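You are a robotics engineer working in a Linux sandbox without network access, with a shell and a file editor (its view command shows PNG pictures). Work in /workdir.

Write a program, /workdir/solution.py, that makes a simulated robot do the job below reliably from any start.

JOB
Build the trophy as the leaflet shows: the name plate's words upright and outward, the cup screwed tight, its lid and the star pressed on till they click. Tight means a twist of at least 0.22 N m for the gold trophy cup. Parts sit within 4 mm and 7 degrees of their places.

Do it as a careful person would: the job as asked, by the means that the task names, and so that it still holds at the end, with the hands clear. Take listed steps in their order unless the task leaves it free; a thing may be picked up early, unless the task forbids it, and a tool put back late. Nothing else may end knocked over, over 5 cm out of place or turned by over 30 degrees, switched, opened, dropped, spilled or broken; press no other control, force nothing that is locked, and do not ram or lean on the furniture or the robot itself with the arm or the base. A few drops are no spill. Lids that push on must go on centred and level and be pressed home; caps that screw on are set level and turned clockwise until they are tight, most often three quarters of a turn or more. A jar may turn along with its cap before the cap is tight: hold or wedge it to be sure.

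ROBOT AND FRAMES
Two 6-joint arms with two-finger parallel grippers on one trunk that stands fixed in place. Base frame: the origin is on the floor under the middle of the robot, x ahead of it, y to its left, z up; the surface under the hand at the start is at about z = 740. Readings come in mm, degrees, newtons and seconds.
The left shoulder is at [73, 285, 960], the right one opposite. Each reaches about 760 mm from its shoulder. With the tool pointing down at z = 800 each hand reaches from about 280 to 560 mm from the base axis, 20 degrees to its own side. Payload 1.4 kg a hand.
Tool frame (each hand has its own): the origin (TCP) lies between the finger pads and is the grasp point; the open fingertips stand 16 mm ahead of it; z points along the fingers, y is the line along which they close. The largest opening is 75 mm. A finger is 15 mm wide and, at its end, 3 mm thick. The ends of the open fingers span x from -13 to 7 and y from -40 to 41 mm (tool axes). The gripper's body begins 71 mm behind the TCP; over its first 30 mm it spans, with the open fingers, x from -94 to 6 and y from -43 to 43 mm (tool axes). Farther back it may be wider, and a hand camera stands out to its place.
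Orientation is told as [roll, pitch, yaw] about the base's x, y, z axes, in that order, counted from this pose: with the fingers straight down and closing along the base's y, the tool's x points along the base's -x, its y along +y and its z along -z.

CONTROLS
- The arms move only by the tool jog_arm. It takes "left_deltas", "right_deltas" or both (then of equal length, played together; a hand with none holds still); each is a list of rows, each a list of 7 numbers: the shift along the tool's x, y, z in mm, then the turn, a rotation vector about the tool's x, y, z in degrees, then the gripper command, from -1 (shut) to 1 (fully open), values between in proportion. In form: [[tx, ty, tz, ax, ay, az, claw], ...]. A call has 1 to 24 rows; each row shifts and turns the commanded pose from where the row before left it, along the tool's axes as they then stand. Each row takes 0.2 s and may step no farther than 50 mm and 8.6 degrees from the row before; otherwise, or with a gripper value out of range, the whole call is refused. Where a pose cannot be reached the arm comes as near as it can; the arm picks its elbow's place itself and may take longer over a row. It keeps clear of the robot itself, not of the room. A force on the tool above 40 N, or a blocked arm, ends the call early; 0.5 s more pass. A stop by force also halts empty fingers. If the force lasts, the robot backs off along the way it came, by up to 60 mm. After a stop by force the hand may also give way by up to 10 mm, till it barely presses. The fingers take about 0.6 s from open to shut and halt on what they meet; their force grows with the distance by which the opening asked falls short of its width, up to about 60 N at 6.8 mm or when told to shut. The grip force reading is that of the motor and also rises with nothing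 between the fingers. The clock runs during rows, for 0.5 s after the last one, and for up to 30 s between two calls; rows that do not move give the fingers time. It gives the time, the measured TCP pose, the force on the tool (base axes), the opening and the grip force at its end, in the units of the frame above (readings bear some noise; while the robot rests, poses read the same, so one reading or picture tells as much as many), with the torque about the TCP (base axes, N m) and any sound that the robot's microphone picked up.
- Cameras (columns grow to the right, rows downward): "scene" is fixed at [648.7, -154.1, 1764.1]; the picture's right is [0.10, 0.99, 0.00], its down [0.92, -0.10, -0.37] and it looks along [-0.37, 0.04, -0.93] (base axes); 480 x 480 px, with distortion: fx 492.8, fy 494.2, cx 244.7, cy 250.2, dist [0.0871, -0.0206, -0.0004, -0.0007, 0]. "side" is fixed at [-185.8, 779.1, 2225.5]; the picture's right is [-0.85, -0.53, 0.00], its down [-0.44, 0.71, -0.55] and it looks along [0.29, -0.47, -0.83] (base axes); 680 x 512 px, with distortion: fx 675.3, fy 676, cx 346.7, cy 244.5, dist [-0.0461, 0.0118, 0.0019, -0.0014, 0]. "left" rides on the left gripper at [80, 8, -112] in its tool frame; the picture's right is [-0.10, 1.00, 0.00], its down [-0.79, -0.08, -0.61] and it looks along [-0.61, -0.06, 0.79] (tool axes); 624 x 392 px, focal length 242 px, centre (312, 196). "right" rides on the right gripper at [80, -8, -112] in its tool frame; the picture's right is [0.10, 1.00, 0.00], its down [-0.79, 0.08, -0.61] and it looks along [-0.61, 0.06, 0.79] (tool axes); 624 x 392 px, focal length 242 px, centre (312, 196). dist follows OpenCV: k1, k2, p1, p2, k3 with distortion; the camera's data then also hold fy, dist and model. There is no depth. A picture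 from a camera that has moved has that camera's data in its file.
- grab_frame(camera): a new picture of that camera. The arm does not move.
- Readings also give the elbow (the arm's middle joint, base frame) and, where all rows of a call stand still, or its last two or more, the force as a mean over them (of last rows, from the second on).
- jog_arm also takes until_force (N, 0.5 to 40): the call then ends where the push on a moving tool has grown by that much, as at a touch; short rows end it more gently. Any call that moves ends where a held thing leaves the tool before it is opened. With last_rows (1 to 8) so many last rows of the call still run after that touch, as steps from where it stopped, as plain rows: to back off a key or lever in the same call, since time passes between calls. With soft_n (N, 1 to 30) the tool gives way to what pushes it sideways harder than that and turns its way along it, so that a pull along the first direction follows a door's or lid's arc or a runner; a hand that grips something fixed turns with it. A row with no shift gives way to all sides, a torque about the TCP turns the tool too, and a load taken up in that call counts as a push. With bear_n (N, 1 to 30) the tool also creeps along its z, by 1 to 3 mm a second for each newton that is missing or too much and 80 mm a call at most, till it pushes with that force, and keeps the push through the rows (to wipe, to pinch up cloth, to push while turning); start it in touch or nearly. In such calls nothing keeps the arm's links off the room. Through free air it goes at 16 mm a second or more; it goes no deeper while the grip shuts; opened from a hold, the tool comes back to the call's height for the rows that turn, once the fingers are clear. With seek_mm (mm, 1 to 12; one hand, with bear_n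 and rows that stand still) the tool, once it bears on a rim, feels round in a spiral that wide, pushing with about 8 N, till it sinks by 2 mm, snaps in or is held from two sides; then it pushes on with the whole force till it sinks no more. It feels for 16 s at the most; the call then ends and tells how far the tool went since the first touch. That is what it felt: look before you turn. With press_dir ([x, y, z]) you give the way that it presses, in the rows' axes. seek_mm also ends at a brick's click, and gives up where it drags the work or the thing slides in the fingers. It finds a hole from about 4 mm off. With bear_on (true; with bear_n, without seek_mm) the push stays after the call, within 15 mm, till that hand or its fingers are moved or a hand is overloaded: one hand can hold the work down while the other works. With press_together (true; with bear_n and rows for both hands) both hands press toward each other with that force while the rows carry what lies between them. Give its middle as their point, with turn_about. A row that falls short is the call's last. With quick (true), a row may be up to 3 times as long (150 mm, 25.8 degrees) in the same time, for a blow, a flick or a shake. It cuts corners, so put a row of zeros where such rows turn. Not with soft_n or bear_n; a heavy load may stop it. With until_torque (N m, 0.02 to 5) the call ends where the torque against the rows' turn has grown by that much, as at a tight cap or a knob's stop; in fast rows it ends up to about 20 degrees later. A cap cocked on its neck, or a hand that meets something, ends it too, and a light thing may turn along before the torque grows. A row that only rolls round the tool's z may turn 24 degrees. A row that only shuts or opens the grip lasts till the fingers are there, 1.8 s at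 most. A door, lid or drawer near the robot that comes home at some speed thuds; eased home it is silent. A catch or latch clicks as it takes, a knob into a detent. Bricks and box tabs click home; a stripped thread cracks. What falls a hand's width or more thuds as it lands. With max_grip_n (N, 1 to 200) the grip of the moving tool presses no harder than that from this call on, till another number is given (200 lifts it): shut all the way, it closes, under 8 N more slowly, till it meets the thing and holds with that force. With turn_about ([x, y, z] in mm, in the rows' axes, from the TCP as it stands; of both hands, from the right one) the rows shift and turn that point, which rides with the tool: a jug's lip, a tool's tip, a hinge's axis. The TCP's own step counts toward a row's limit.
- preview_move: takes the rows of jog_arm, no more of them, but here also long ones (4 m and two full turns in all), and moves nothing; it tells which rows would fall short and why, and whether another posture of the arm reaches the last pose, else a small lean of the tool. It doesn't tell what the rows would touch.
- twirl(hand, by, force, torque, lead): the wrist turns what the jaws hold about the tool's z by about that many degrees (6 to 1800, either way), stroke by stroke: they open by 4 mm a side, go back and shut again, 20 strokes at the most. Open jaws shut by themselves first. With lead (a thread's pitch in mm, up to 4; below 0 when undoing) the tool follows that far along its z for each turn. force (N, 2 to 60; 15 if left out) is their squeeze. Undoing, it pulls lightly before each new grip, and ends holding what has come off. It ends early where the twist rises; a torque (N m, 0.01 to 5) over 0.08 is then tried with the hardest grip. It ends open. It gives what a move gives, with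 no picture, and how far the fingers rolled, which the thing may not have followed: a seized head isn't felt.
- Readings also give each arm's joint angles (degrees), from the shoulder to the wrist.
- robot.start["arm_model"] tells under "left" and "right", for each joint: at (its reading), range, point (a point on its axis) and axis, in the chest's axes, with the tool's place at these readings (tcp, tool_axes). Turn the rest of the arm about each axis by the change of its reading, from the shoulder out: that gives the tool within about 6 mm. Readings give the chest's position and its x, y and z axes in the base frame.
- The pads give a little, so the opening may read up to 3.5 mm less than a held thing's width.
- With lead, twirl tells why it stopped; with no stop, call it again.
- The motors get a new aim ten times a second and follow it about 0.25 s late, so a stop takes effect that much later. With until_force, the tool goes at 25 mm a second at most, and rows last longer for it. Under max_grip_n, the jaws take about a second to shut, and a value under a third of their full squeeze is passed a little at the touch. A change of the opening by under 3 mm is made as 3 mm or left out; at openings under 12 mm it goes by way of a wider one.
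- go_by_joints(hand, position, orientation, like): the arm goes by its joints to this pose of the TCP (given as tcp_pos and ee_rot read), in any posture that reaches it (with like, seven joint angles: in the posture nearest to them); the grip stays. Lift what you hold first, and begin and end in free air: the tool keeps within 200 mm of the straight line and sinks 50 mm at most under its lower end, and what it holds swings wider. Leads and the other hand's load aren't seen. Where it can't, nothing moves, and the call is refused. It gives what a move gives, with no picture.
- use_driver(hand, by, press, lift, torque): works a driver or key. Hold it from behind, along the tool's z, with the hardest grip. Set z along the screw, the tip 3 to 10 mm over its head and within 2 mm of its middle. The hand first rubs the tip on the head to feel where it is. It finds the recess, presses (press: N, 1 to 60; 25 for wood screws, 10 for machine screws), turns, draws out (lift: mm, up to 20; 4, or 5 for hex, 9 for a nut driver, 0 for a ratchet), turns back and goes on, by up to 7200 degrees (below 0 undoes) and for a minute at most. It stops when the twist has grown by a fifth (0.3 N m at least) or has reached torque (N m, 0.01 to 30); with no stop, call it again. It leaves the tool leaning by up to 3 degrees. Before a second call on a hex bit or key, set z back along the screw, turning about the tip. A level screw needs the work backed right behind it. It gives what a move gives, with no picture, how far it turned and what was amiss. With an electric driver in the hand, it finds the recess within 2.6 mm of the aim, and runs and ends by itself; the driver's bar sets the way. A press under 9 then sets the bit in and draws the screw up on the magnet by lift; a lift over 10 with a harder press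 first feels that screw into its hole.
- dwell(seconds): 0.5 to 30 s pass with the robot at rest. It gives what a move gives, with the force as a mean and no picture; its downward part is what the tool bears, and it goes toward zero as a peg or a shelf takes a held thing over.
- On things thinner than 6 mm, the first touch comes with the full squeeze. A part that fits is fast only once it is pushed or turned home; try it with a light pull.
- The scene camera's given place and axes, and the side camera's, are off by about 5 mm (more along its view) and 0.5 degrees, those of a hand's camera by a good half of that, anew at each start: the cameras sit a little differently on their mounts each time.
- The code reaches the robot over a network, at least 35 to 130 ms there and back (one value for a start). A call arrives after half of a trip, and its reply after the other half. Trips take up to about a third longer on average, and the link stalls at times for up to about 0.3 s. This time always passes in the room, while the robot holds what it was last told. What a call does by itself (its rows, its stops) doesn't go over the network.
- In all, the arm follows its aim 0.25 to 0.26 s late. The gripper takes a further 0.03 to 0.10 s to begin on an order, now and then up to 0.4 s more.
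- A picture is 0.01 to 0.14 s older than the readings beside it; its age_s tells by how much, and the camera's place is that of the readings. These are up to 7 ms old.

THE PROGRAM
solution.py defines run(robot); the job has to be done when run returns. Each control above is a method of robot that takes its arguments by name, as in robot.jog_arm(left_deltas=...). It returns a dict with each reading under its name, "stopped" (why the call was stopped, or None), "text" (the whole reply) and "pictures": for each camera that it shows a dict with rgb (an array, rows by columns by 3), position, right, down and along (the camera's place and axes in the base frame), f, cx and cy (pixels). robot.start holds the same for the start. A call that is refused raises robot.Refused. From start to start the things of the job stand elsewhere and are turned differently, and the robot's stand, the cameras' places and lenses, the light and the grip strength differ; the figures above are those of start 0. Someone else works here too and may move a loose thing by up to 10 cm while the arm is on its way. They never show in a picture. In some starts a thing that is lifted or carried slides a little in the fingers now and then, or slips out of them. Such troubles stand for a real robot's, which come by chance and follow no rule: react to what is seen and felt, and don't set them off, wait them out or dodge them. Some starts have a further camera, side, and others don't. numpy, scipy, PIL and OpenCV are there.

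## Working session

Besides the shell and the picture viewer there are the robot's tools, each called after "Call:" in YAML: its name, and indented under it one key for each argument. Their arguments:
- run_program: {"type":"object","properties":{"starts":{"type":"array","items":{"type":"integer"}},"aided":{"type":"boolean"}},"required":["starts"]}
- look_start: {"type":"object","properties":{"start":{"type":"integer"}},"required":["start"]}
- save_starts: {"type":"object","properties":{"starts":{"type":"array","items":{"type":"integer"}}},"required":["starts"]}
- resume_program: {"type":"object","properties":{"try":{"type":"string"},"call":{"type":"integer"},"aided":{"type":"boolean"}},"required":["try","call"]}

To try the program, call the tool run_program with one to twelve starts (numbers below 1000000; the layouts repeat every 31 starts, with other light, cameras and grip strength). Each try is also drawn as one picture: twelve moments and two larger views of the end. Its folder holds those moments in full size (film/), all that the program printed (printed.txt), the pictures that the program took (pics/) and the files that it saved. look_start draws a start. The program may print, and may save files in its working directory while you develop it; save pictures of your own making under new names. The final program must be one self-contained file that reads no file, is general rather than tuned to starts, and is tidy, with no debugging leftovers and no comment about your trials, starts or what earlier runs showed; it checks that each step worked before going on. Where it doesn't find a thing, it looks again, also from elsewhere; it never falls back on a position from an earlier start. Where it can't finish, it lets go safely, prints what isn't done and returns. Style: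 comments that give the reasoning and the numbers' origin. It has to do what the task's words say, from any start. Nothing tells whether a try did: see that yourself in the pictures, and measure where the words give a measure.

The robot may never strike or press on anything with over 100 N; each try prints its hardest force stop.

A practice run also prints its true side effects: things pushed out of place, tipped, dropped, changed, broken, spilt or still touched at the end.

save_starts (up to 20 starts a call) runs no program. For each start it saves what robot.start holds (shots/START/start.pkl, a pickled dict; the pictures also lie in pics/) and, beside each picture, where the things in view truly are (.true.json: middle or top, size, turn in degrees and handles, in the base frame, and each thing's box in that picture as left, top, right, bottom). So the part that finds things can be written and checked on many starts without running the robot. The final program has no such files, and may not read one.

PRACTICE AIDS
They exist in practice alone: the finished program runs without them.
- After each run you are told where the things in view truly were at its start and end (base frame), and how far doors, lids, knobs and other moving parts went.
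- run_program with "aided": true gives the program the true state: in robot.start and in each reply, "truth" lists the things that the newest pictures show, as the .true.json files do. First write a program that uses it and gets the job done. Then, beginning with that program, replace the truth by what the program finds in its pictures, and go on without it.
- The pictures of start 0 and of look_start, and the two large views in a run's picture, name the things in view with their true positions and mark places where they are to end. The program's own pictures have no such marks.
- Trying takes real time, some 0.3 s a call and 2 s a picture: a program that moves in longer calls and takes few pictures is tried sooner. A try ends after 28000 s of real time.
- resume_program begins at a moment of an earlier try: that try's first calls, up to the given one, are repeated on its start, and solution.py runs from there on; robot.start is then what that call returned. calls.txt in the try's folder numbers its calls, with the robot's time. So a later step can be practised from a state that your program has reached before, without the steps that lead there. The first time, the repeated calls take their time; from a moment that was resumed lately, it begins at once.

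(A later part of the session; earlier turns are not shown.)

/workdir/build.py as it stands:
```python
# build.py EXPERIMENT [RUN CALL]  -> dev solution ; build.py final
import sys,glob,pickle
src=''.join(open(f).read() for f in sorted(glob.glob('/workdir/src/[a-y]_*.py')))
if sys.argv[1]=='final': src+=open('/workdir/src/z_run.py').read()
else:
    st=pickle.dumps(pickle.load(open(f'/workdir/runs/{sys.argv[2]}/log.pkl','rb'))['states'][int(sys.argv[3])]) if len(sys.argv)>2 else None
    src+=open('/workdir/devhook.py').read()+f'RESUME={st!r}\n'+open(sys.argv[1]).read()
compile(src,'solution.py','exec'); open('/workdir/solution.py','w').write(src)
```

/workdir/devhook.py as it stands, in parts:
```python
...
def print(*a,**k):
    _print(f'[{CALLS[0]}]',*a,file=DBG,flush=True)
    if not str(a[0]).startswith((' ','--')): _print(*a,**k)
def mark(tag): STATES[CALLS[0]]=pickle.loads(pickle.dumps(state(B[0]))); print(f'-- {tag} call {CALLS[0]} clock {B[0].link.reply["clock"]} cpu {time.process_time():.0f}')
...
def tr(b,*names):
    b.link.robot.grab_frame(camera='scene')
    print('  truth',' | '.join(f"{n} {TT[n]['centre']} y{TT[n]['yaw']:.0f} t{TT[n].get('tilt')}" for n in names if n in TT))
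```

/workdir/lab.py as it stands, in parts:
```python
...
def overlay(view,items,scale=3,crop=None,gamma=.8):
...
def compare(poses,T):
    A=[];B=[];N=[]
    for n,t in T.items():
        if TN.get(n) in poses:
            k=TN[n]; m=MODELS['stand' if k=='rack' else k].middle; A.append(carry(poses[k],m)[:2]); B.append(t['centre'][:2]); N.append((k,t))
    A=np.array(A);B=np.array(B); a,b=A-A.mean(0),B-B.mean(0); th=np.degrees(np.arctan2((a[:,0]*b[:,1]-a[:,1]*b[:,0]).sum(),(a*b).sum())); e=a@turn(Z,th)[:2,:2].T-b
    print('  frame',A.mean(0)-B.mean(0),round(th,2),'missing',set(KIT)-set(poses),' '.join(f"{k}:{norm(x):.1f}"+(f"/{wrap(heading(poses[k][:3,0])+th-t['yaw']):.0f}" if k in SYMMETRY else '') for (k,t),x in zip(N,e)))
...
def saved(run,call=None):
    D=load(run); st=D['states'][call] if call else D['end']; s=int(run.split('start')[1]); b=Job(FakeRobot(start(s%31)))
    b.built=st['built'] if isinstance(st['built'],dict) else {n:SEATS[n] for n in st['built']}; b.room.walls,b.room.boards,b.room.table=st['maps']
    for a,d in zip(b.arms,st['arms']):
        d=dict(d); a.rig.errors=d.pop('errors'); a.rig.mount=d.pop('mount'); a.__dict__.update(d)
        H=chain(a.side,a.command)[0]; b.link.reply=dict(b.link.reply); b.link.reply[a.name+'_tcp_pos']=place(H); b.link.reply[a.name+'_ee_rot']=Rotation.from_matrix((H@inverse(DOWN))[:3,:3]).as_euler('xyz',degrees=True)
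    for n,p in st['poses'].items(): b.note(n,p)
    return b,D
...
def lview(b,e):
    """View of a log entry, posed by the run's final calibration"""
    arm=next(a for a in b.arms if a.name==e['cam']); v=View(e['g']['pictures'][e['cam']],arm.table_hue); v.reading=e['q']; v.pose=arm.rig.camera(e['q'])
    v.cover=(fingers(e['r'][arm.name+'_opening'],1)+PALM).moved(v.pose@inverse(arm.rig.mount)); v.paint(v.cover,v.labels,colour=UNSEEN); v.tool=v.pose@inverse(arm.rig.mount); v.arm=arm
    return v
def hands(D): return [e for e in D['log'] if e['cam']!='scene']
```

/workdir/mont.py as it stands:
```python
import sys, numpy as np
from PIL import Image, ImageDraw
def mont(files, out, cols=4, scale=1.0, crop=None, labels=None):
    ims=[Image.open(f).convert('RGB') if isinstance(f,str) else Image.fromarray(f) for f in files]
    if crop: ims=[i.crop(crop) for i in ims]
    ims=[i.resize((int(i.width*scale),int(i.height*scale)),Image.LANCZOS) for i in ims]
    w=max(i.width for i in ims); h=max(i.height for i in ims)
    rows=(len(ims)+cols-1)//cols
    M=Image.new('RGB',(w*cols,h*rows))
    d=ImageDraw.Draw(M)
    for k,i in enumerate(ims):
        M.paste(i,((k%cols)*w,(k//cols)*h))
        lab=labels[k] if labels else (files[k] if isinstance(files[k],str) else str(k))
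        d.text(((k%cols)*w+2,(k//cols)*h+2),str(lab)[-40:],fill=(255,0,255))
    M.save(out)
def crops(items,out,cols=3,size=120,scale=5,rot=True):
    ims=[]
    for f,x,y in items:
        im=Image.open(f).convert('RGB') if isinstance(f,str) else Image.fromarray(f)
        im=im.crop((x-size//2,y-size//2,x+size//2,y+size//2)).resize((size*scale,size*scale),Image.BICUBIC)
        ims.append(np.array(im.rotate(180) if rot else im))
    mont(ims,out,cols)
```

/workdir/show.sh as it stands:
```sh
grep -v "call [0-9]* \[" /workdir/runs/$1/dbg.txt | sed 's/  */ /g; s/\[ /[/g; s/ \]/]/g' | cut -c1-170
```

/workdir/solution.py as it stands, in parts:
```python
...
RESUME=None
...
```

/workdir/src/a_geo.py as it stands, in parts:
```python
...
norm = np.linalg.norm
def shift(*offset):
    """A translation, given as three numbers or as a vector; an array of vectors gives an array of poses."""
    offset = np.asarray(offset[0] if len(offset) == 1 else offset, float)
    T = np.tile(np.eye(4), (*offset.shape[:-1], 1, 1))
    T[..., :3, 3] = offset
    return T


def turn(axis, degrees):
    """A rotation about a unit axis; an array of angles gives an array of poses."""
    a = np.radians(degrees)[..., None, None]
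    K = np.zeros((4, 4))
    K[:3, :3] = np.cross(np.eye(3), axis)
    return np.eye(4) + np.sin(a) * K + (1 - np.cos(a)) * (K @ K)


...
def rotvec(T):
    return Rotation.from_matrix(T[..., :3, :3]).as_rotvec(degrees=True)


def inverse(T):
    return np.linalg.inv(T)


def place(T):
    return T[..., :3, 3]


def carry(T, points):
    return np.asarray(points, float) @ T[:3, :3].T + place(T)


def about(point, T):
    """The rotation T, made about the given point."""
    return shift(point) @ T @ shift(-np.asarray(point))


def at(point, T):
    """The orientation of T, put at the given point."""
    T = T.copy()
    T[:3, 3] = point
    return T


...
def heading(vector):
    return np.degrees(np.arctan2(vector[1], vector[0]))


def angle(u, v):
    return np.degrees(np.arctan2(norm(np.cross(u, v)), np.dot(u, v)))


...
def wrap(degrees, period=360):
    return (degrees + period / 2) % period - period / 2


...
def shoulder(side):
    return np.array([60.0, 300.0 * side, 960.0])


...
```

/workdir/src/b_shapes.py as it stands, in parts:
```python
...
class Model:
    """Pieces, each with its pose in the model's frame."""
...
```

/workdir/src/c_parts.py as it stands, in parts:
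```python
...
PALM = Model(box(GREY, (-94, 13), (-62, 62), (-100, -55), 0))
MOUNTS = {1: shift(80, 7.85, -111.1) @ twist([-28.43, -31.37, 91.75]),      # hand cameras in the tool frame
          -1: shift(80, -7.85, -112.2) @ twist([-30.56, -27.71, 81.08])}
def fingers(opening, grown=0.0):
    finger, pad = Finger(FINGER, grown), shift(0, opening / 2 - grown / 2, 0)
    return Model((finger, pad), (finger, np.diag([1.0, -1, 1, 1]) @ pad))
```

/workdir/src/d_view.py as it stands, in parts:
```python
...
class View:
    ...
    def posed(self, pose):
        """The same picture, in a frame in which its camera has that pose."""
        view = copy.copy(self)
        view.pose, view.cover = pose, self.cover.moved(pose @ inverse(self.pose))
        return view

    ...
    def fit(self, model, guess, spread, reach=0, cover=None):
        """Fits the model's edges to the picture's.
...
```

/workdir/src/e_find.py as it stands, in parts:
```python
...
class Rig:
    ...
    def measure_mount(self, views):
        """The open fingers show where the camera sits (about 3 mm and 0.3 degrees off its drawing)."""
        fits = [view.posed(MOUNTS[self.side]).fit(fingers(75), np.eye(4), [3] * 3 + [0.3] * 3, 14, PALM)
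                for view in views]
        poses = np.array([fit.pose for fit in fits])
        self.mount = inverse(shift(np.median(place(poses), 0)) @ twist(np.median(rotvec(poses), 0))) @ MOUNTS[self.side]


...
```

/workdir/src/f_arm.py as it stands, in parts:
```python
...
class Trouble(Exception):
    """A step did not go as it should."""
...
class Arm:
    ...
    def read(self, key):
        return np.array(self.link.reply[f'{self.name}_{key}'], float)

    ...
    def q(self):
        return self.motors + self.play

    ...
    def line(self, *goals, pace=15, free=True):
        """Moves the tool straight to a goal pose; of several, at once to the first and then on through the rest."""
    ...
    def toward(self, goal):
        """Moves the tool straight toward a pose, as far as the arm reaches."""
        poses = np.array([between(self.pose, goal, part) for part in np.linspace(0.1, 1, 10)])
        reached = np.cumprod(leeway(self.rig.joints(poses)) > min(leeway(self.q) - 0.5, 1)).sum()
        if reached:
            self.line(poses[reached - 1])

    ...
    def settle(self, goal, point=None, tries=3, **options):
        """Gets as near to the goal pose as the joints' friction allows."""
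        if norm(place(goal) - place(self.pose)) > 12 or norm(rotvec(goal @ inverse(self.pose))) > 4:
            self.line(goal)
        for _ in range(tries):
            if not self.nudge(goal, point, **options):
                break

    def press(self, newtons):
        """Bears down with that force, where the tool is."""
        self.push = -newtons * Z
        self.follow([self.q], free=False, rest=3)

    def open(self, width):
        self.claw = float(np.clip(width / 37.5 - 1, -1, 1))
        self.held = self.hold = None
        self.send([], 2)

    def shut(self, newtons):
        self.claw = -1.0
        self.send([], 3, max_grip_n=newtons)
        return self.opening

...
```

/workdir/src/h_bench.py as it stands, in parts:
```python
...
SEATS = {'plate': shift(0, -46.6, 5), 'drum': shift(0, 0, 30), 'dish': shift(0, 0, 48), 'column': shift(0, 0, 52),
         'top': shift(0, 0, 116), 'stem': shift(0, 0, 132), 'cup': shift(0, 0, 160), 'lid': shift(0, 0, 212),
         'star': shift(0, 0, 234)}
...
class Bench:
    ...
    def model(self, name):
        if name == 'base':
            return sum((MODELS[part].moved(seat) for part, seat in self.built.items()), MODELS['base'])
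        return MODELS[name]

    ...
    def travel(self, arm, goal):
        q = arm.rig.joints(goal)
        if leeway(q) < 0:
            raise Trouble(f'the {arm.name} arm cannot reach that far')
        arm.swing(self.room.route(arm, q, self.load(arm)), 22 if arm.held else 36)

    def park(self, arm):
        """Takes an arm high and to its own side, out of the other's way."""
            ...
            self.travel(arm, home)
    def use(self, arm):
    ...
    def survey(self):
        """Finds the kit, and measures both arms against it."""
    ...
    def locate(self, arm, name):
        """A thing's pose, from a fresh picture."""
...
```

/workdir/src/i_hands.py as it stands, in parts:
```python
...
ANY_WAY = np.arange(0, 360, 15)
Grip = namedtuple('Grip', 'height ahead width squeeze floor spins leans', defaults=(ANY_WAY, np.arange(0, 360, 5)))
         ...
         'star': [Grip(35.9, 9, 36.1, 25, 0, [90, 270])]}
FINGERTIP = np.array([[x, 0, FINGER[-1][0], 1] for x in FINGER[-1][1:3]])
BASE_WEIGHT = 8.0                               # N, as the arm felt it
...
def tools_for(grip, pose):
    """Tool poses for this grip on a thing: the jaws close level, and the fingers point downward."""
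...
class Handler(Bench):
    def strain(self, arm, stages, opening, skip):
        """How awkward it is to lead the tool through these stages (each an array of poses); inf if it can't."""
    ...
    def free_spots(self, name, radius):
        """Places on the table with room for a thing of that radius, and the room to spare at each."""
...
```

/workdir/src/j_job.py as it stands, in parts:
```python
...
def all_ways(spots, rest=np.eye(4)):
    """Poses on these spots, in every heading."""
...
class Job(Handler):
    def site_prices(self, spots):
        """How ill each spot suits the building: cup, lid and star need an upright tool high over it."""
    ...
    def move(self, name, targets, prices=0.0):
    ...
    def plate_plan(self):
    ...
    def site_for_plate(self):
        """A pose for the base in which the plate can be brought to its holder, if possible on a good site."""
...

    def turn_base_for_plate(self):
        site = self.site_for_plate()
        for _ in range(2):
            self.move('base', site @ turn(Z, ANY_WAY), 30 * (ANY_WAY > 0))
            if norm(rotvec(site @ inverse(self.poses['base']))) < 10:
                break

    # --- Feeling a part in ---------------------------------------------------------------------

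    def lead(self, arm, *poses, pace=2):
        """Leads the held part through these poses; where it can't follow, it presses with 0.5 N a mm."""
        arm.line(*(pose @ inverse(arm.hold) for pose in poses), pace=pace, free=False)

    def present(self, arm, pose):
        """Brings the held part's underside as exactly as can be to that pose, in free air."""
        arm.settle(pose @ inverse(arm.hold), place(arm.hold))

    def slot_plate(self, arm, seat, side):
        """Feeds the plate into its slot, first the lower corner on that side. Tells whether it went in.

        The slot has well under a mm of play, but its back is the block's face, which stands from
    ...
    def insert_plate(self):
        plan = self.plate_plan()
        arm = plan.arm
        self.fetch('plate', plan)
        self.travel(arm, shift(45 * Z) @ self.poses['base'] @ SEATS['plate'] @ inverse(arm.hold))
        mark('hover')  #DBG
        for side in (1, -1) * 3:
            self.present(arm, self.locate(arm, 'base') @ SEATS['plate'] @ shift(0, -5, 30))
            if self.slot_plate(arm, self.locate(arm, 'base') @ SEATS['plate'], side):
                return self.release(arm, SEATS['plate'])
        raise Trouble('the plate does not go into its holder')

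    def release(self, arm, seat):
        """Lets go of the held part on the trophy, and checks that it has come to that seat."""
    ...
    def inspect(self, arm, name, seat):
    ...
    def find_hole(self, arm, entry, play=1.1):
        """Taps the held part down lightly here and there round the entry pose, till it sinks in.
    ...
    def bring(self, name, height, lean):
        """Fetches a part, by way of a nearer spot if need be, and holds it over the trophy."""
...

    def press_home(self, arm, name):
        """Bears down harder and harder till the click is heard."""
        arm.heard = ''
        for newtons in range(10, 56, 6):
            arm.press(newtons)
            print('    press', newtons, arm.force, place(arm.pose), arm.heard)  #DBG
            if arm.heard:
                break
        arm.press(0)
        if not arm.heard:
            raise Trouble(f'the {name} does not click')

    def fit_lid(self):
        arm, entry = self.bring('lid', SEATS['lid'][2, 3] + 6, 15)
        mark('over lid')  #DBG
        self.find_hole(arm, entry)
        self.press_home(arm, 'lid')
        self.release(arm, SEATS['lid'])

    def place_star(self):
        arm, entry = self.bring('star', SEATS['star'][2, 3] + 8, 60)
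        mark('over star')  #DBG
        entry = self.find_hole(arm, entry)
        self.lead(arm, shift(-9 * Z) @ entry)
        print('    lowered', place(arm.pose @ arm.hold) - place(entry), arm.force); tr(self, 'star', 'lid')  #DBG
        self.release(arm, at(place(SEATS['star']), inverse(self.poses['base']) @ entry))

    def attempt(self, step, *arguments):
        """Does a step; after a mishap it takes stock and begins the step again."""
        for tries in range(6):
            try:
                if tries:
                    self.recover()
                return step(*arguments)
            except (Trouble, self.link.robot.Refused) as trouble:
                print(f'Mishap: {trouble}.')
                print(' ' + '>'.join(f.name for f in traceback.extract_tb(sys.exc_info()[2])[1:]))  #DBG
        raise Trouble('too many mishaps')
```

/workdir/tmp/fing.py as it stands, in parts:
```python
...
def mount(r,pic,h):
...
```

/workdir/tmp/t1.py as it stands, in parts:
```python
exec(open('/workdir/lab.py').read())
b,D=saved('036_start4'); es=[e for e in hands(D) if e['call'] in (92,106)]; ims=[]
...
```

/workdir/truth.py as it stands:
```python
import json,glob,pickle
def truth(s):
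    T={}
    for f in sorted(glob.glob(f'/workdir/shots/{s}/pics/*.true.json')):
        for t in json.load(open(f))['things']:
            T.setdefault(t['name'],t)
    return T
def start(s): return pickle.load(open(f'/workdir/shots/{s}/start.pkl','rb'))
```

View /workdir/tmp/a.png

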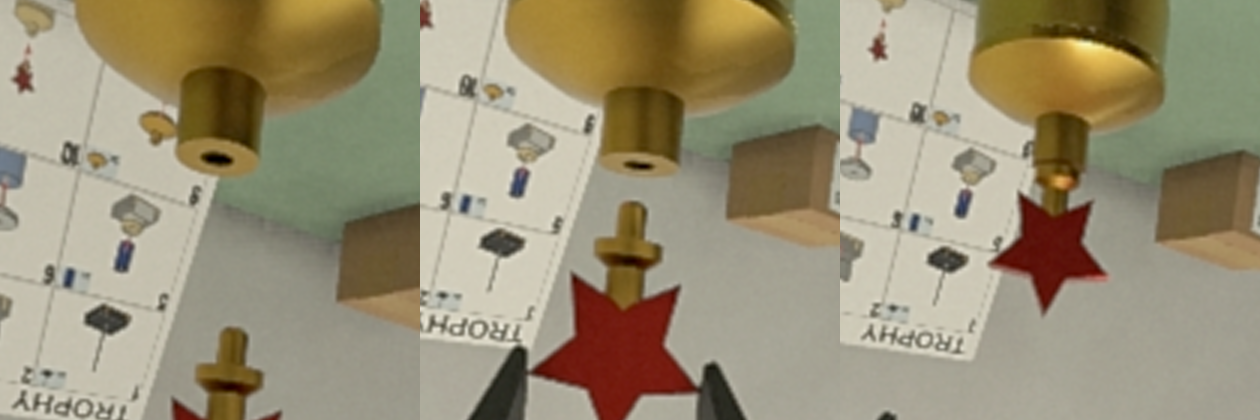

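```bash
cd /workdir; python - <<'E'
def sub(f,a,b,c=1):
    s=open(f).read(); assert a in s,(f,a); open(f,'w').write(s.replace(a,b,c))
f='src/j_job.py'
s=open(f).read()
i=s.index('    def press_home('); j=s.index('    def attempt(')
s=s[:i]+'''    def press_home(self, arm, name):
        """Bears down harder and harder till the click is heard."""
        for newtons in range(10, 56, 5):
            if 'snap' not in arm.heard:
                arm.press(newtons)
                print('    press', newtons, arm.force, place(arm.pose), arm.heard)  #DBG
        arm.press(0)
        if 'snap' not in arm.heard:
            raise Trouble(f'the {name} does not click')

    def fit_lid(self):
        arm, entry = self.bring('lid', SEATS['lid'][2, 3] + 6, 15)
        mark('over lid')  #DBG
        arm.heard = ''
        self.find_hole(arm, entry)
        self.press_home(arm, 'lid')
        self.release(arm, SEATS['lid'])

    def place_star(self):
        """Stands the star in the lid. Taken lying, it arrives in a hand that leans too much to press."""
        arm, entry = self.bring('star', SEATS['star'][2, 3] + 8, 60)
        mark('over star')  #DBG
        entry = self.find_hole(arm, entry)
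        self.lead(arm, shift(-6.5 * Z) @ entry)
        print('    lowered', place(arm.pose @ arm.hold) - place(entry), arm.force); tr(self, 'star', 'lid')  #DBG
        self.release(arm, at(place(SEATS['star']), inverse(self.poses['base']) @ entry))

    def star_turn(self):
        """How to turn the standing star parallel to the plate with a nearly upright tool.

        The arm can't hold such a tool much higher, so it comes from the side. Returns the arm, the
        grip, the tool's poses in the star's frame as it comes and as it grips, and the turn.
        """
        star, best = self.poses['base'] @ self.built['star'], (np.inf,)
        turns = -wrap(heading(self.built['star'][:3, 0]), 180) + np.array([-180, 0, 180])
        for arm, grip, degrees, side in itertools.product(self.arms, STAR_GRIPS, turns, (-45, 45)):
            tools = tools_for(grip, star)
            ways = [shift(5 * Z) @ tools @ shift(side * X)] + \\
                [about(place(star), turn(Z, part * degrees)) @ tools for part in np.linspace(0, 1, 5)]
            cost = self.strain(arm, ways, 75, ('base', 'rod')) + (degrees / 90) ** 2 + grip.width / 20 + 50 * (1 + tools[:, 2, 2])
            k = cost.argmin()
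            if cost[k] < best[0]:
                best = (cost[k], arm, grip, inverse(star) @ ways[0][k], inverse(star) @ tools[k], degrees)
        if len(best) == 1:
            raise Trouble('the star is out of reach for pressing')
        print('  star', best[0], best[1].name, best[2].width, best[5], angle(best[4][:3, 2], -Z))  #DBG
        return best[1:]

    def press_star(self):
        arm, grip, coming, tool, degrees = self.star_turn()
        self.use(arm)
        arm.open(75)
        self.travel(arm, self.poses['base'] @ self.built['star'] @ coming)
        arm.line(self.locate(arm, 'base') @ self.built['star'] @ tool, pace=8)
        star = self.locate(arm, 'base') @ self.built['star']
        arm.settle(star @ tool)
        arm.heard = ''
        width = arm.shut(grip.squeeze)
        print('    shut', width, place(arm.pose) - place(star @ tool)); tr(self, 'star', 'base')  #DBG
        if not grip.width - 4.5 < width < grip.width + 2.5:
            raise Trouble('the fingers did not close on the star as they should')
        arm.line(*star @ turn(Z, np.linspace(0, degrees, 10)) @ tool, pace=8, free=False)
        print('    turned', place(arm.pose) - place(star @ turn(Z, degrees) @ tool)); tr(self, 'star', 'base')  #DBG
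        self.built['star'] = self.built['star'] @ turn(Z, degrees)
        self.press_home(arm, 'star')
        arm.open(75)
        arm.toward(star @ turn(Z, degrees) @ coming)
        self.inspect(arm, 'star', self.built.pop('star'))

'''+s[j:]
open(f,'w').write(s)
sub('src/i_hands.py','''FINGERTIP =''','''# The standing star is taken by its faces or its side points, as deep as its collar allows.
STAR_GRIPS = [Grip(31, 2, 6, 60, 0, [0, 180], np.arange(-15, 16, 5)), Grip(35.9, -8, 36.1, 60, 0, [90, 270], np.arange(-15, 16, 5))]
FINGERTIP =''')
E
cat > x6.py <<'E'
def experiment(b):
    b.press_star(); mark('pressed')
E
python build.py x6.py 039_start8 610
```

```text
(no output)
```

Call:
resume_program:
  try: "039_start8"
  call: 610
  aided: true

```text
start 8: the program ran to its end; ended at 1047 s after 21 calls; force stops 1, the hardest at 42 N; side effects: tr star is still touched; picture: runs/040_start8/film.png
truly, at the start (base frame, mm): trophy base middle [316.0, -122.0, 824.0], turned 13.0 degrees; silver name plate middle [580.0, 2.0, 763.0], turned -71.0 degrees; white marble drum middle [336.0, 79.0, 749.0], turned 4.0 degrees; gold column dish middle [489.0, -349.0, 746.0], turned -119.0 degrees; blue column middle [456.0, 321.0, 775.0], turned 109.0 degrees; silver column top middle [361.0, -422.0, 748.0], turned -136.0 degrees; gold cup stem middle [448.0, -67.0, 754.0], turned 97.0 degrees; gold trophy cup middle [464.0, -247.0, 769.0], turned 40.0 degrees; gold cup lid middle [614.0, -383.0, 755.0], turned -8.0 degrees; red star middle [567.0, -265.0, 746.0], turned -158.0 degrees; parts stand middle [589.0, -21.0, 747.0], turned -71.0 degrees
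truly, at the end (base frame, mm): trophy base middle [311.0, -158.0, 824.0], turned -156.0 degrees; silver name plate middle [292.0, -118.0, 764.0], turned -156.0 degrees; white marble drum middle [312.0, -160.0, 779.0], turned -31.0 degrees; gold column dish middle [311.0, -160.0, 794.0], turned -95.0 degrees; blue column middle [311.0, -160.0, 827.0], turned 38.0 degrees; silver column top middle [311.0, -160.0, 864.0], turned -106.0 degrees; gold cup stem middle [312.0, -160.0, 885.0], turned 78.0 degrees; gold trophy cup middle [312.0, -160.0, 928.0], turned -140.0 degrees; gold cup lid middle [312.0, -160.0, 967.0], turned 37.0 degrees; red star middle [313.0, -159.0, 1000.0], turned -157.0 degrees; parts stand middle [587.0, -20.0, 747.0], turned -70.0 degrees
experiment>press_star>press_home>press>_traced>follow>send Trouble('the right arm stopped: stopped in row 2 (right hand): the force on the tool passed its limit at 42 N (the readings are from after the stop); the commanded pose is now the measured one')
```

```bash
cd /workdir; ./show.sh 040_start8 | head -70
```

```text
[610] star 3.690047840124321 right 36.1 85.35481342284064 5.0
[613] sight base 0.8 0.7 [-0.22 2.61 1.82] [0.27 0.26 -0.71]
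[615] sight base 0.78 0.71 [-0.81 -0.42 2.4] [0.23 0.42 -0.05]
[618] shut 34.0 [0.15 -0.02 0.19]
[619] truth star [313.0, -162.0, 1001.0] y116 t6 | base [311.0, -158.0, 824.0] y-156 t0
[621] turned [1.75 2.4 0.99]
[622] truth star [313.0, -159.0, 1001.0] y-158 t5 | base [311.0, -158.0, 824.0] y-156 t0
[623] press 10 [0.11 -1.12 4.46] [308.78 -163.97 1002.51] 
[624] press 15 [0.65 -0.57 12.64] [309.19 -163.37 1000.84] 
[625] press 20 [0.44 -0.21 18.] [308.81 -163.2 999.95] 
[626] press 25 [-0.51 0.23 21.98] [307.91 -163.66 997.91] 
[627] press 30 [0.48 -0.22 25.94] [307.96 -163.6 994.75] 
[628] press 35 [-0.19 -0.79 31.7] [308.19 -163.45 993.84] 
[629] press 40 [-0.75 -0.72 37.15] [307.78 -163.03 993.5] 
[631] Traceback (most recent call last):
 File "solution.py", line 1882, in run
 experiment(b)
 ~~~~~~~~~~^^^
 File "solution.py", line 1891, in experiment
 b.press_star(); mark('pressed')
 ~~~~~~~~~~~~^^
 File "solution.py", line 1813, in press_star
 self.press_home(arm, 'star')
 ~~~~~~~~~~~~~~~^^^^^^^^^^^^^
 File "solution.py", line 1753, in press_home
 arm.press(newtons)
 ~~~~~~~~~^^^^^^^^^
 File "solution.py", line 955, in press
 self.follow([self.q], free=False, rest=3)
 ~~~~~~~~~~~^^^^^^^^^^^^^^^^^^^^^^^^^^^^^^
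 File "solution.py", line 1870, in _traced
 try: _follow(a,path,free,rest)
 ~~~~~~~^^^^^^^^^^^^^^^^^^
 File "solution.py", line 891, in follow
 self.send(commands, rest)
 ~~~~~~~~~^^^^^^^^^^^^^^^^
 File "solution.py", line 868, in send
 raise Trouble(f'the {self.name} arm stopped: {reply["stopped"] or short[0]}')
<run_path>.Trouble: the right arm stopped: stopped in row 2 (right hand): the force on the tool passed its limit at 42 N (the readings are from after the stop); the comma

[631] experiment>press_star>press_home>press>_traced>follow>send Trouble('the right arm stopped: stopped in row 2 (right hand): the force on the tool passed its limit at 
```

```bash
cd /workdir; for r in 03[1-9]_start*; do :; done; for r in $(ls runs | grep "^03[4-9]"); do echo $r $(grep -A1 "shut \|bring\|  move" runs/$r/dbg.txt | grep "hold\|bring\|move" | sed 's/  */ /g; s/\[ /[/g' | awk '{if($2=="hold") printf "%s %s %s %s; ",$3,$6,$7,$8; else printf "<%s> ",$4}'); done; python - <<'E'
exec(open('lab.py').read())
b,D=saved('040_start8')
for a in b.arms: print(a.name,place(a.rig.mount),rotvec(a.rig.mount@inverse(MOUNTS[a.side])),a.rig.errors)
ims=[]
for e in hands(D)[-2:]:
    v=lview(b,e); vv=copy.copy(v); vv.cover=Model(); ims.append(overlay(vv,[(fingers(75),v.tool),(b.model('base'),e['poses']['base'])],3)[300:1100,450:1450])
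b,D=saved('039_start8')
e=hands(D)[1]; v=lview(b,e); vv=copy.copy(v); vv.cover=Model(); ims[0]=(overlay(vv,[(fingers(e['r']['right_opening']),v.tool)],3)[300:1100,450:1450])
cv2.imwrite('tmp/a.png',np.hstack(ims)[...,::-1])
E
```

```text
034_start4
034_start8
035_start4
035_start8
036_start3 <right> base [-0.9 -1.18 -0.92]; <right>
036_start4 <left> base [-0.05 4.38 1.04]; plate [-0.88 2.55 0.49];
036_start8 <right> base [0.47 -4.45 2.24]; plate [-0.51 -0.92 -0.66]; <left> drum [-0.39 -1.06 0.05]; <right> dish [0.22 -3.09 -0.49]; <right> dish [-0.57 -2.99 -0.92]; <left> column [0.65 -0.79 0.45]; <left> column [0.29 -1.27 -0.44]; <right> top [-1.18 -2.83 1.11]; <right> top [-0.24 -2.96 1.29]; <right> stem [0.13 -2.52 0.27];
037_start8 <right> <self.bring('cup',> <1581,> <cup>
038_start8 <right> <> <right> cup [0.24 -3.4 0.24]; <right> lid [1.43 -3.11 0.74]; <right> <>
039_start8 <right> star [0.9 -2.86 -0.03];
left [  80.      7.85 -111.1 ] [ 0. -0. -0.] [ 0.07 -0.3   0.09  3.98  1.81  0.19  5.73 -3.29 -0.74 -0.19  0.29  0.24 -0.23 -0.3  -0.08]
right [  80.     -7.85 -112.2 ] [0. 0. 0.] [ 0.13 -0.56  0.02  2.11 -0.41 -2.55  2.04  2.83 -1.23  0.15  0.83  0.28 -0.   -0.11 -0.25]
```

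View /workdir/tmp/a.png

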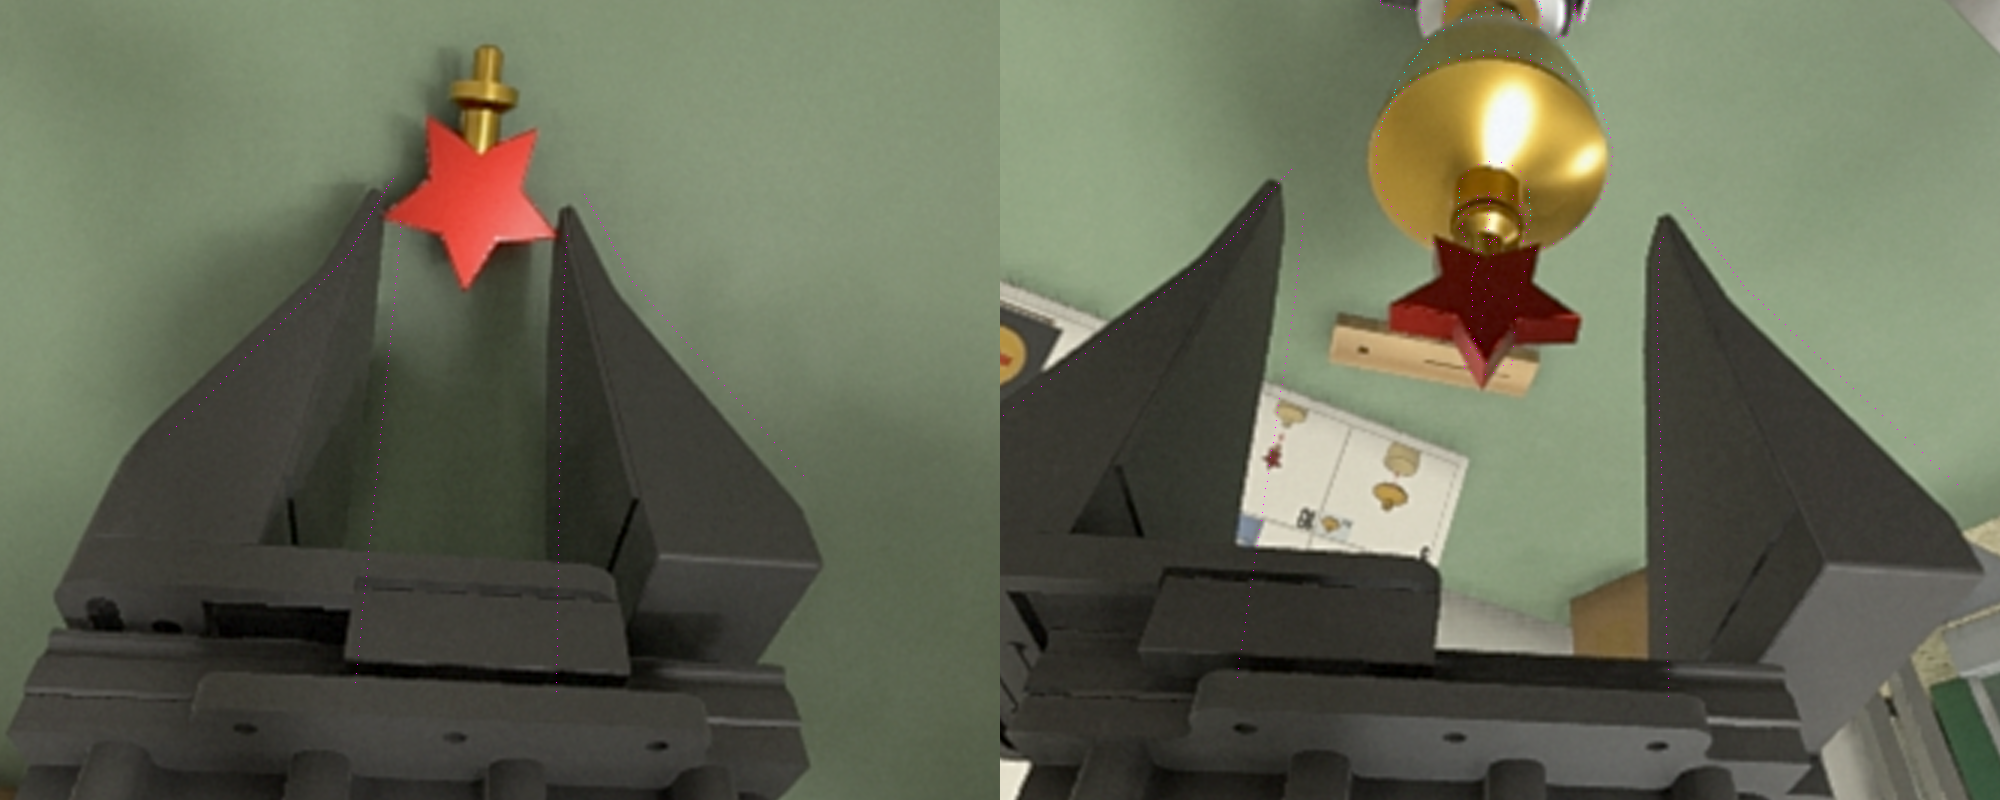

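```bash
cd /workdir; python - <<'E'
def sub(f,a,b,c=1):
    s=open(f).read(); assert a in s,(f,a); open(f,'w').write(s.replace(a,b,c))
sub('src/e_find.py','''        fits = [view.posed(MOUNTS[self.side]).fit(fingers(75), np.eye(4), [3] * 3 + [0.3] * 3, 14, PALM)
                for view in views]
        poses = np.array([fit.pose for fit in fits])
''','''        views = [view.posed(MOUNTS[self.side]) for view in views]
        for view in views:
            view.cover = PALM
        poses = np.array([view.fit(fingers(75), np.eye(4), [3] * 3 + [0.3] * 3, 14).pose for view in views])
''')
f='src/j_job.py'
sub(f,'''    def turn_base_for_plate(self):
        site = self.site_for_plate()
        for _ in range(2):
            self.move('base', site @ turn(Z, ANY_WAY), 30 * (ANY_WAY > 0))
            if norm(rotvec(site @ inverse(self.poses['base']))) < 10:
                break
''','''    def turn_base_for_plate(self):
        """Moves and turns the base, unless the plate can easily be put in as it stands."""
        plan = self.plate_plan()
        if plan and plan.cost < (8 if plan.arm.held else 5) and norm(place(plan.target) - shoulder(plan.arm.side)) < 560:
            return
        site = self.site_for_plate()
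        for _ in range(2):
            self.move('base', site @ turn(Z, ANY_WAY), 30 * (ANY_WAY > 0))
            if norm(rotvec(site @ inverse(self.poses['base']))) < 10:
                break

    def ensure_site(self):
        """Moves the base, while its rod is still bare, to where an arm can finish the trophy."""
        for _ in range(3):
            if any(220 < norm((place(self.poses['base']) - shoulder(arm.side))[:2]) < 325 for arm in self.arms):
                return
            spots, spare = self.free_spots('base', 66)
            prices = self.site_prices(spots) + (np.maximum(70 - spare, 0) / 30) ** 2
            self.move('base', all_ways(spots), np.repeat(prices, len(ANY_WAY)))
''')
sub(f,'''        plan = self.plate_plan()
        arm = plan.arm
''','''        self.turn_base_for_plate()
        mark('base')  #DBG
        plan = self.plate_plan()
        if plan is None:
            raise Trouble('there is no way to bring the plate to its holder')
        arm = plan.arm
''')
s=open(f).read()
s+='''
    def steps(self):
        """What the leaflet asks, in its order: (what is then done, the step, its arguments)."""
        return [('name plate put in', self.insert_plate), ('base at hand', self.ensure_site),
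                *((f'{name} put on', self.thread, name) for name in ('drum', 'dish', 'column', 'top', 'stem')),
                ('cup put on', self.place_cup), ('cup screwed tight', self.screw_cup), ('lid pressed on', self.fit_lid),
                ('star put on', self.place_star), ('star turned and pressed on', self.press_star)]
'''
open(f,'w').write(s)
E
cat > x7.py <<'E'
def experiment(b):
    if not RESUME: b.survey(); compare(b.poses); print('  mounts',[place(a.rig.mount) for a in b.arms]); mark('survey')
    done={'name plate put in':'plate' in b.built,'base at hand':'drum' in b.built,'cup screwed tight':'cup' in b.built and b.built['cup'][2,3]<161,'lid pressed on':'lid' in b.built}
    for what,*step in b.steps():
        if done.get(what, what.endswith(' put on') and what.split()[0] in b.built): continue
        b.attempt(*step); mark(what)
    for a in b.arms: b.park(a)
    tr(b,'base','plate','cup','lid','star'); print('ALL DONE')
E
python build.py x7.py; python - <<'E'
exec(open('/workdir/lab.py').read())
for s in range(31):
    T=truth(s); p,q=T.get('silver name plate'),T.get('parts stand')
    if p and q: print(s,round(wrap(p['yaw']-q['yaw'])),carry(turn(Z,-q['yaw']),np.subtract(p['centre'],q['centre'])).round(),end='; ')
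E
```

```text
0 0 [-25.  -1.  16.]; 1 0 [-26.  -1.  16.]; 2 0 [-25.  -0.  16.]; 4 0 [-25.  -1.  16.]; 5 0 [-25.  -1.  16.]; 6 0 [-25.   0.  16.]; 8 0 [-25.  -1.  16.]; 9 0 [-25.  -1.  16.]; 10 0 [-25.  -1.  16.]; 11 0 [-26.  -1.  16.]; 12 0 [-25.  -1.  16.]; 14 0 [-25.   0.  16.]; 15 0 [-25.  -0.  16.]; 16 0 [-25.   0.  16.]; 17 0 [-25.  -1.  16.]; 18 0 [-25.  -1.  16.]; 19 0 [-25.  -0.  16.]; 20 0 [-25.  -0.  16.]; 21 0 [-25.  -1.  16.]; 22 0 [-25.  -1.  16.]; 23 0 [-25.   0.  16.]; 24 0 [-25.  -0.  16.]; 25 0 [-24.  -1.  16.]; 26 0 [-25.  -0.  16.]; 27 0 [-25.  -1.  16.]; 28 0 [-25.   0.  16.]; 
```

Call:
run_program:
  starts: [0,1,2,8]
  aided: true

```text
start 0: the program ran to its end; ended at 1234 s after 779 calls; force stops 0; side effects: none; picture: runs/041_start0/film.png
truly, at the start (base frame, mm): trophy base middle [336.0, -165.0, 824.0], turned -98.0 degrees; silver name plate middle [467.0, 98.0, 763.0], turned -94.0 degrees; white marble drum middle [492.0, -93.0, 749.0], turned -76.0 degrees; gold column dish middle [357.0, -427.0, 746.0], turned -138.0 degrees; blue column middle [388.0, -14.0, 775.0], turned -54.0 degrees; silver column top middle [494.0, -198.0, 748.0], turned 39.0 degrees; gold cup stem middle [370.0, 119.0, 754.0], turned 31.0 degrees; gold trophy cup middle [231.0, -478.0, 769.0], turned -164.0 degrees; gold cup lid middle [263.0, -345.0, 755.0], turned -144.0 degrees; red star middle [226.0, 285.0, 746.0], turned -9.0 degrees; parts stand middle [466.0, 73.0, 747.0], turned -94.0 degrees; leaflet middle [663.0, -20.0, 873.0], turned -90.0 degrees
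truly, at the end (base frame, mm): trophy base middle [324.0, -181.0, 824.0], turned -171.0 degrees; silver name plate middle [317.0, -138.0, 764.0], turned -171.0 degrees; white marble drum middle [325.0, -184.0, 779.0], turned -96.0 degrees; gold column dish middle [325.0, -184.0, 794.0], turned -101.0 degrees; blue column middle [325.0, -183.0, 827.0], turned -100.0 degrees; silver column top middle [324.0, -184.0, 863.0], turned 23.0 degrees; gold cup stem middle [325.0, -184.0, 885.0], turned -28.0 degrees; gold trophy cup middle [325.0, -184.0, 928.0], turned 11.0 degrees; gold cup lid middle [325.0, -184.0, 966.0], turned -53.0 degrees; red star middle [614.0, 373.0, 746.0], turned -3.0 degrees; parts stand middle [466.0, 73.0, 747.0], turned -94.0 degrees; leaflet middle [663.0, -20.0, 873.0], turned -90.0 degrees
Mishap: the fingers did not close on the star as they should.
Mishap: the left arm stopped: stopped in row 3 (left hand): the held thing left the tool; the commanded pose is now the measured one.
Mishap: the fingers did not close on the star as they should.
Mishap: the star does not go in.
Mishap: the left arm stopped: stopped in row 5 (left hand): the held thing left the tool; the commanded pose is now the measured one.
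Mishap: there is no way to move the star.
experiment>attempt Trouble('too many mishaps')

start 1: the program ran to its end; ended at 390 s after 179 calls; force stops 0; side effects: tr plate is still touched; picture: runs/041_start1/film.png
truly, at the start (base frame, mm): trophy base middle [224.0, -150.0, 824.0], turned 44.0 degrees; silver name plate middle [503.0, 53.0, 763.0], turned -122.0 degrees; white marble drum middle [286.0, 10.0, 749.0], turned 126.0 degrees; gold column dish middle [229.0, -316.0, 746.0], turned -61.0 degrees; blue column middle [481.0, -102.0, 775.0], turned 111.0 degrees; silver column top middle [361.0, -159.0, 748.0], turned -65.0 degrees; gold cup stem middle [290.0, 170.0, 754.0], turned 14.0 degrees; gold trophy cup middle [366.0, -302.0, 769.0], turned 15.0 degrees; gold cup lid middle [474.0, -217.0, 755.0], turned -163.0 degrees; red star middle [491.0, 161.0, 746.0], turned 47.0 degrees; parts stand middle [490.0, 31.0, 747.0], turned -122.0 degrees; leaflet middle [675.0, -186.0, 873.0], turned -89.0 degrees
truly, at the end (base frame, mm): trophy base middle [406.0, 347.0, 824.0], turned 4.0 degrees; silver name plate middle [279.0, -15.0, 940.0], turned -55.0 degrees; white marble drum middle [286.0, 10.0, 749.0], turned 126.0 degrees; gold column dish middle [229.0, -316.0, 746.0], turned -61.0 degrees; blue column middle [481.0, -102.0, 775.0], turned 111.0 degrees; silver column top middle [361.0, -159.0, 748.0], turned -65.0 degrees; gold cup stem middle [290.0, 170.0, 754.0], turned 14.0 degrees; gold trophy cup middle [366.0, -302.0, 769.0], turned 15.0 degrees; gold cup lid middle [474.0, -217.0, 755.0], turned -163.0 degrees; red star middle [491.0, 161.0, 746.0], turned 47.0 degrees; parts stand middle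 [487.0, 33.0, 747.0], turned -122.0 degrees
Mishap: the base is not where it was.
Mishap: the plate is out of reach.
Mishap: the plate is out of reach.
Mishap: the plate is out of reach.
Mishap: the plate is out of reach.
Mishap: the plate is out of reach.
experiment>attempt Trouble('too many mishaps')

start 2: the program ran to its end; ended at 573 s after 308 calls; force stops 0; side effects: tr drum is still touched; picture: runs/041_start2/film.png
truly, at the start (base frame, mm): trophy base middle [352.0, -35.0, 824.0], turned -110.0 degrees; silver name plate middle [490.0, 82.0, 763.0], turned -117.0 degrees; white marble drum middle [585.0, 203.0, 749.0], turned 88.0 degrees; gold column dish middle [387.0, -370.0, 746.0], turned 35.0 degrees; blue column middle [484.0, -106.0, 775.0], turned 40.0 degrees; silver column top middle [479.0, -493.0, 748.0], turned -139.0 degrees; gold cup stem middle [270.0, 204.0, 754.0], turned 130.0 degrees; gold trophy cup middle [353.0, -192.0, 769.0], turned 178.0 degrees; gold cup lid middle [482.0, -284.0, 755.0], turned 4.0 degrees; red star middle [478.0, -183.0, 746.0], turned 51.0 degrees; parts stand middle [479.0, 60.0, 747.0], turned -117.0 degrees; leaflet middle [712.0, -162.0, 873.0], turned -92.0 degrees
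truly, at the end (base frame, mm): trophy base middle [255.0, -492.0, 824.0], turned 164.0 degrees; silver name plate middle [267.0, -450.0, 764.0], turned 164.0 degrees; white marble drum middle [308.0, -401.0, 1063.0], turned -8.0 degrees; gold column dish middle [387.0, -370.0, 746.0], turned 35.0 degrees; blue column middle [484.0, -106.0, 775.0], turned 40.0 degrees; silver column top middle [479.0, -493.0, 748.0], turned -139.0 degrees; gold cup stem middle [270.0, 204.0, 754.0], turned 130.0 degrees; gold trophy cup middle [353.0, -192.0, 769.0], turned 178.0 degrees; gold cup lid middle [482.0, -284.0, 755.0], turned 4.0 degrees; red star middle [478.0, -183.0, 746.0], turned 51.0 degrees
Mishap: the drum does not go in.
Mishap: the left arm stopped: left hand out of reach, approached as far as the arm can.
Mishap: the left arm stopped: left hand out of reach, approached as far as the arm can.
Mishap: the left arm stopped: left hand out of reach, approached as far as the arm can.
Mishap: the left arm stopped: left hand out of reach, approached as far as the arm can.
Mishap: the left arm stopped: left hand out of reach, approached as far as the arm can.
experiment>attempt Trouble('too many mishaps')

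start 8: the program ran to its end; ended at 1326 s after 827 calls; force stops 1, the hardest at 40 N; side effects: tr star on the floor; picture: runs/041_start8/film.png
truly, at the start (base frame, mm): trophy base middle [316.0, -122.0, 824.0], turned 13.0 degrees; silver name plate middle [580.0, 2.0, 763.0], turned -71.0 degrees; white marble drum middle [336.0, 79.0, 749.0], turned 4.0 degrees; gold column dish middle [489.0, -349.0, 746.0], turned -119.0 degrees; blue column middle [456.0, 321.0, 775.0], turned 109.0 degrees; silver column top middle [361.0, -422.0, 748.0], turned -136.0 degrees; gold cup stem middle [448.0, -67.0, 754.0], turned 97.0 degrees; gold trophy cup middle [464.0, -247.0, 769.0], turned 40.0 degrees; gold cup lid middle [614.0, -383.0, 755.0], turned -8.0 degrees; red star middle [567.0, -265.0, 746.0], turned -158.0 degrees; parts stand middle [589.0, -21.0, 747.0], turned -71.0 degrees
truly, at the end (base frame, mm): trophy base middle [310.0, -159.0, 824.0], turned -153.0 degrees; silver name plate middle [291.0, -119.0, 764.0], turned -153.0 degrees; white marble drum middle [311.0, -161.0, 779.0], turned -30.0 degrees; gold column dish middle [311.0, -161.0, 794.0], turned -94.0 degrees; blue column middle [311.0, -161.0, 827.0], turned 25.0 degrees; silver column top middle [311.0, -161.0, 864.0], turned -101.0 degrees; gold cup stem middle [311.0, -162.0, 885.0], turned 82.0 degrees; gold trophy cup middle [311.0, -161.0, 928.0], turned -144.0 degrees; gold cup lid middle [311.0, -161.0, 967.0], turned 38.0 degrees; red star middle [395.0, 946.0, 6.0], turned -142.0 degrees; parts stand middle [587.0, -22.0, 747.0], turned -71.0 degrees
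Mishap: the column does not go in.
Mishap: the right arm stopped: stopped in row 8 (right hand): the force on the tool passed its limit at 40 N (the readings are from after the stop); the commanded pose is now the measured one.
Mishap: the fingers did not close on the star as they should.
Mishap: the fingers did not close on the star as they should.
Mishap: the fingers did not close on the star as they should.
Mishap: the fingers did not close on the star as they should.
Mishap: the fingers did not close on the star as they should.
Mishap: the fingers did not close on the star as they should.
Mishap: the fingers did not close on the star as they should.
experiment>attempt Trouble('too many mishaps')
```

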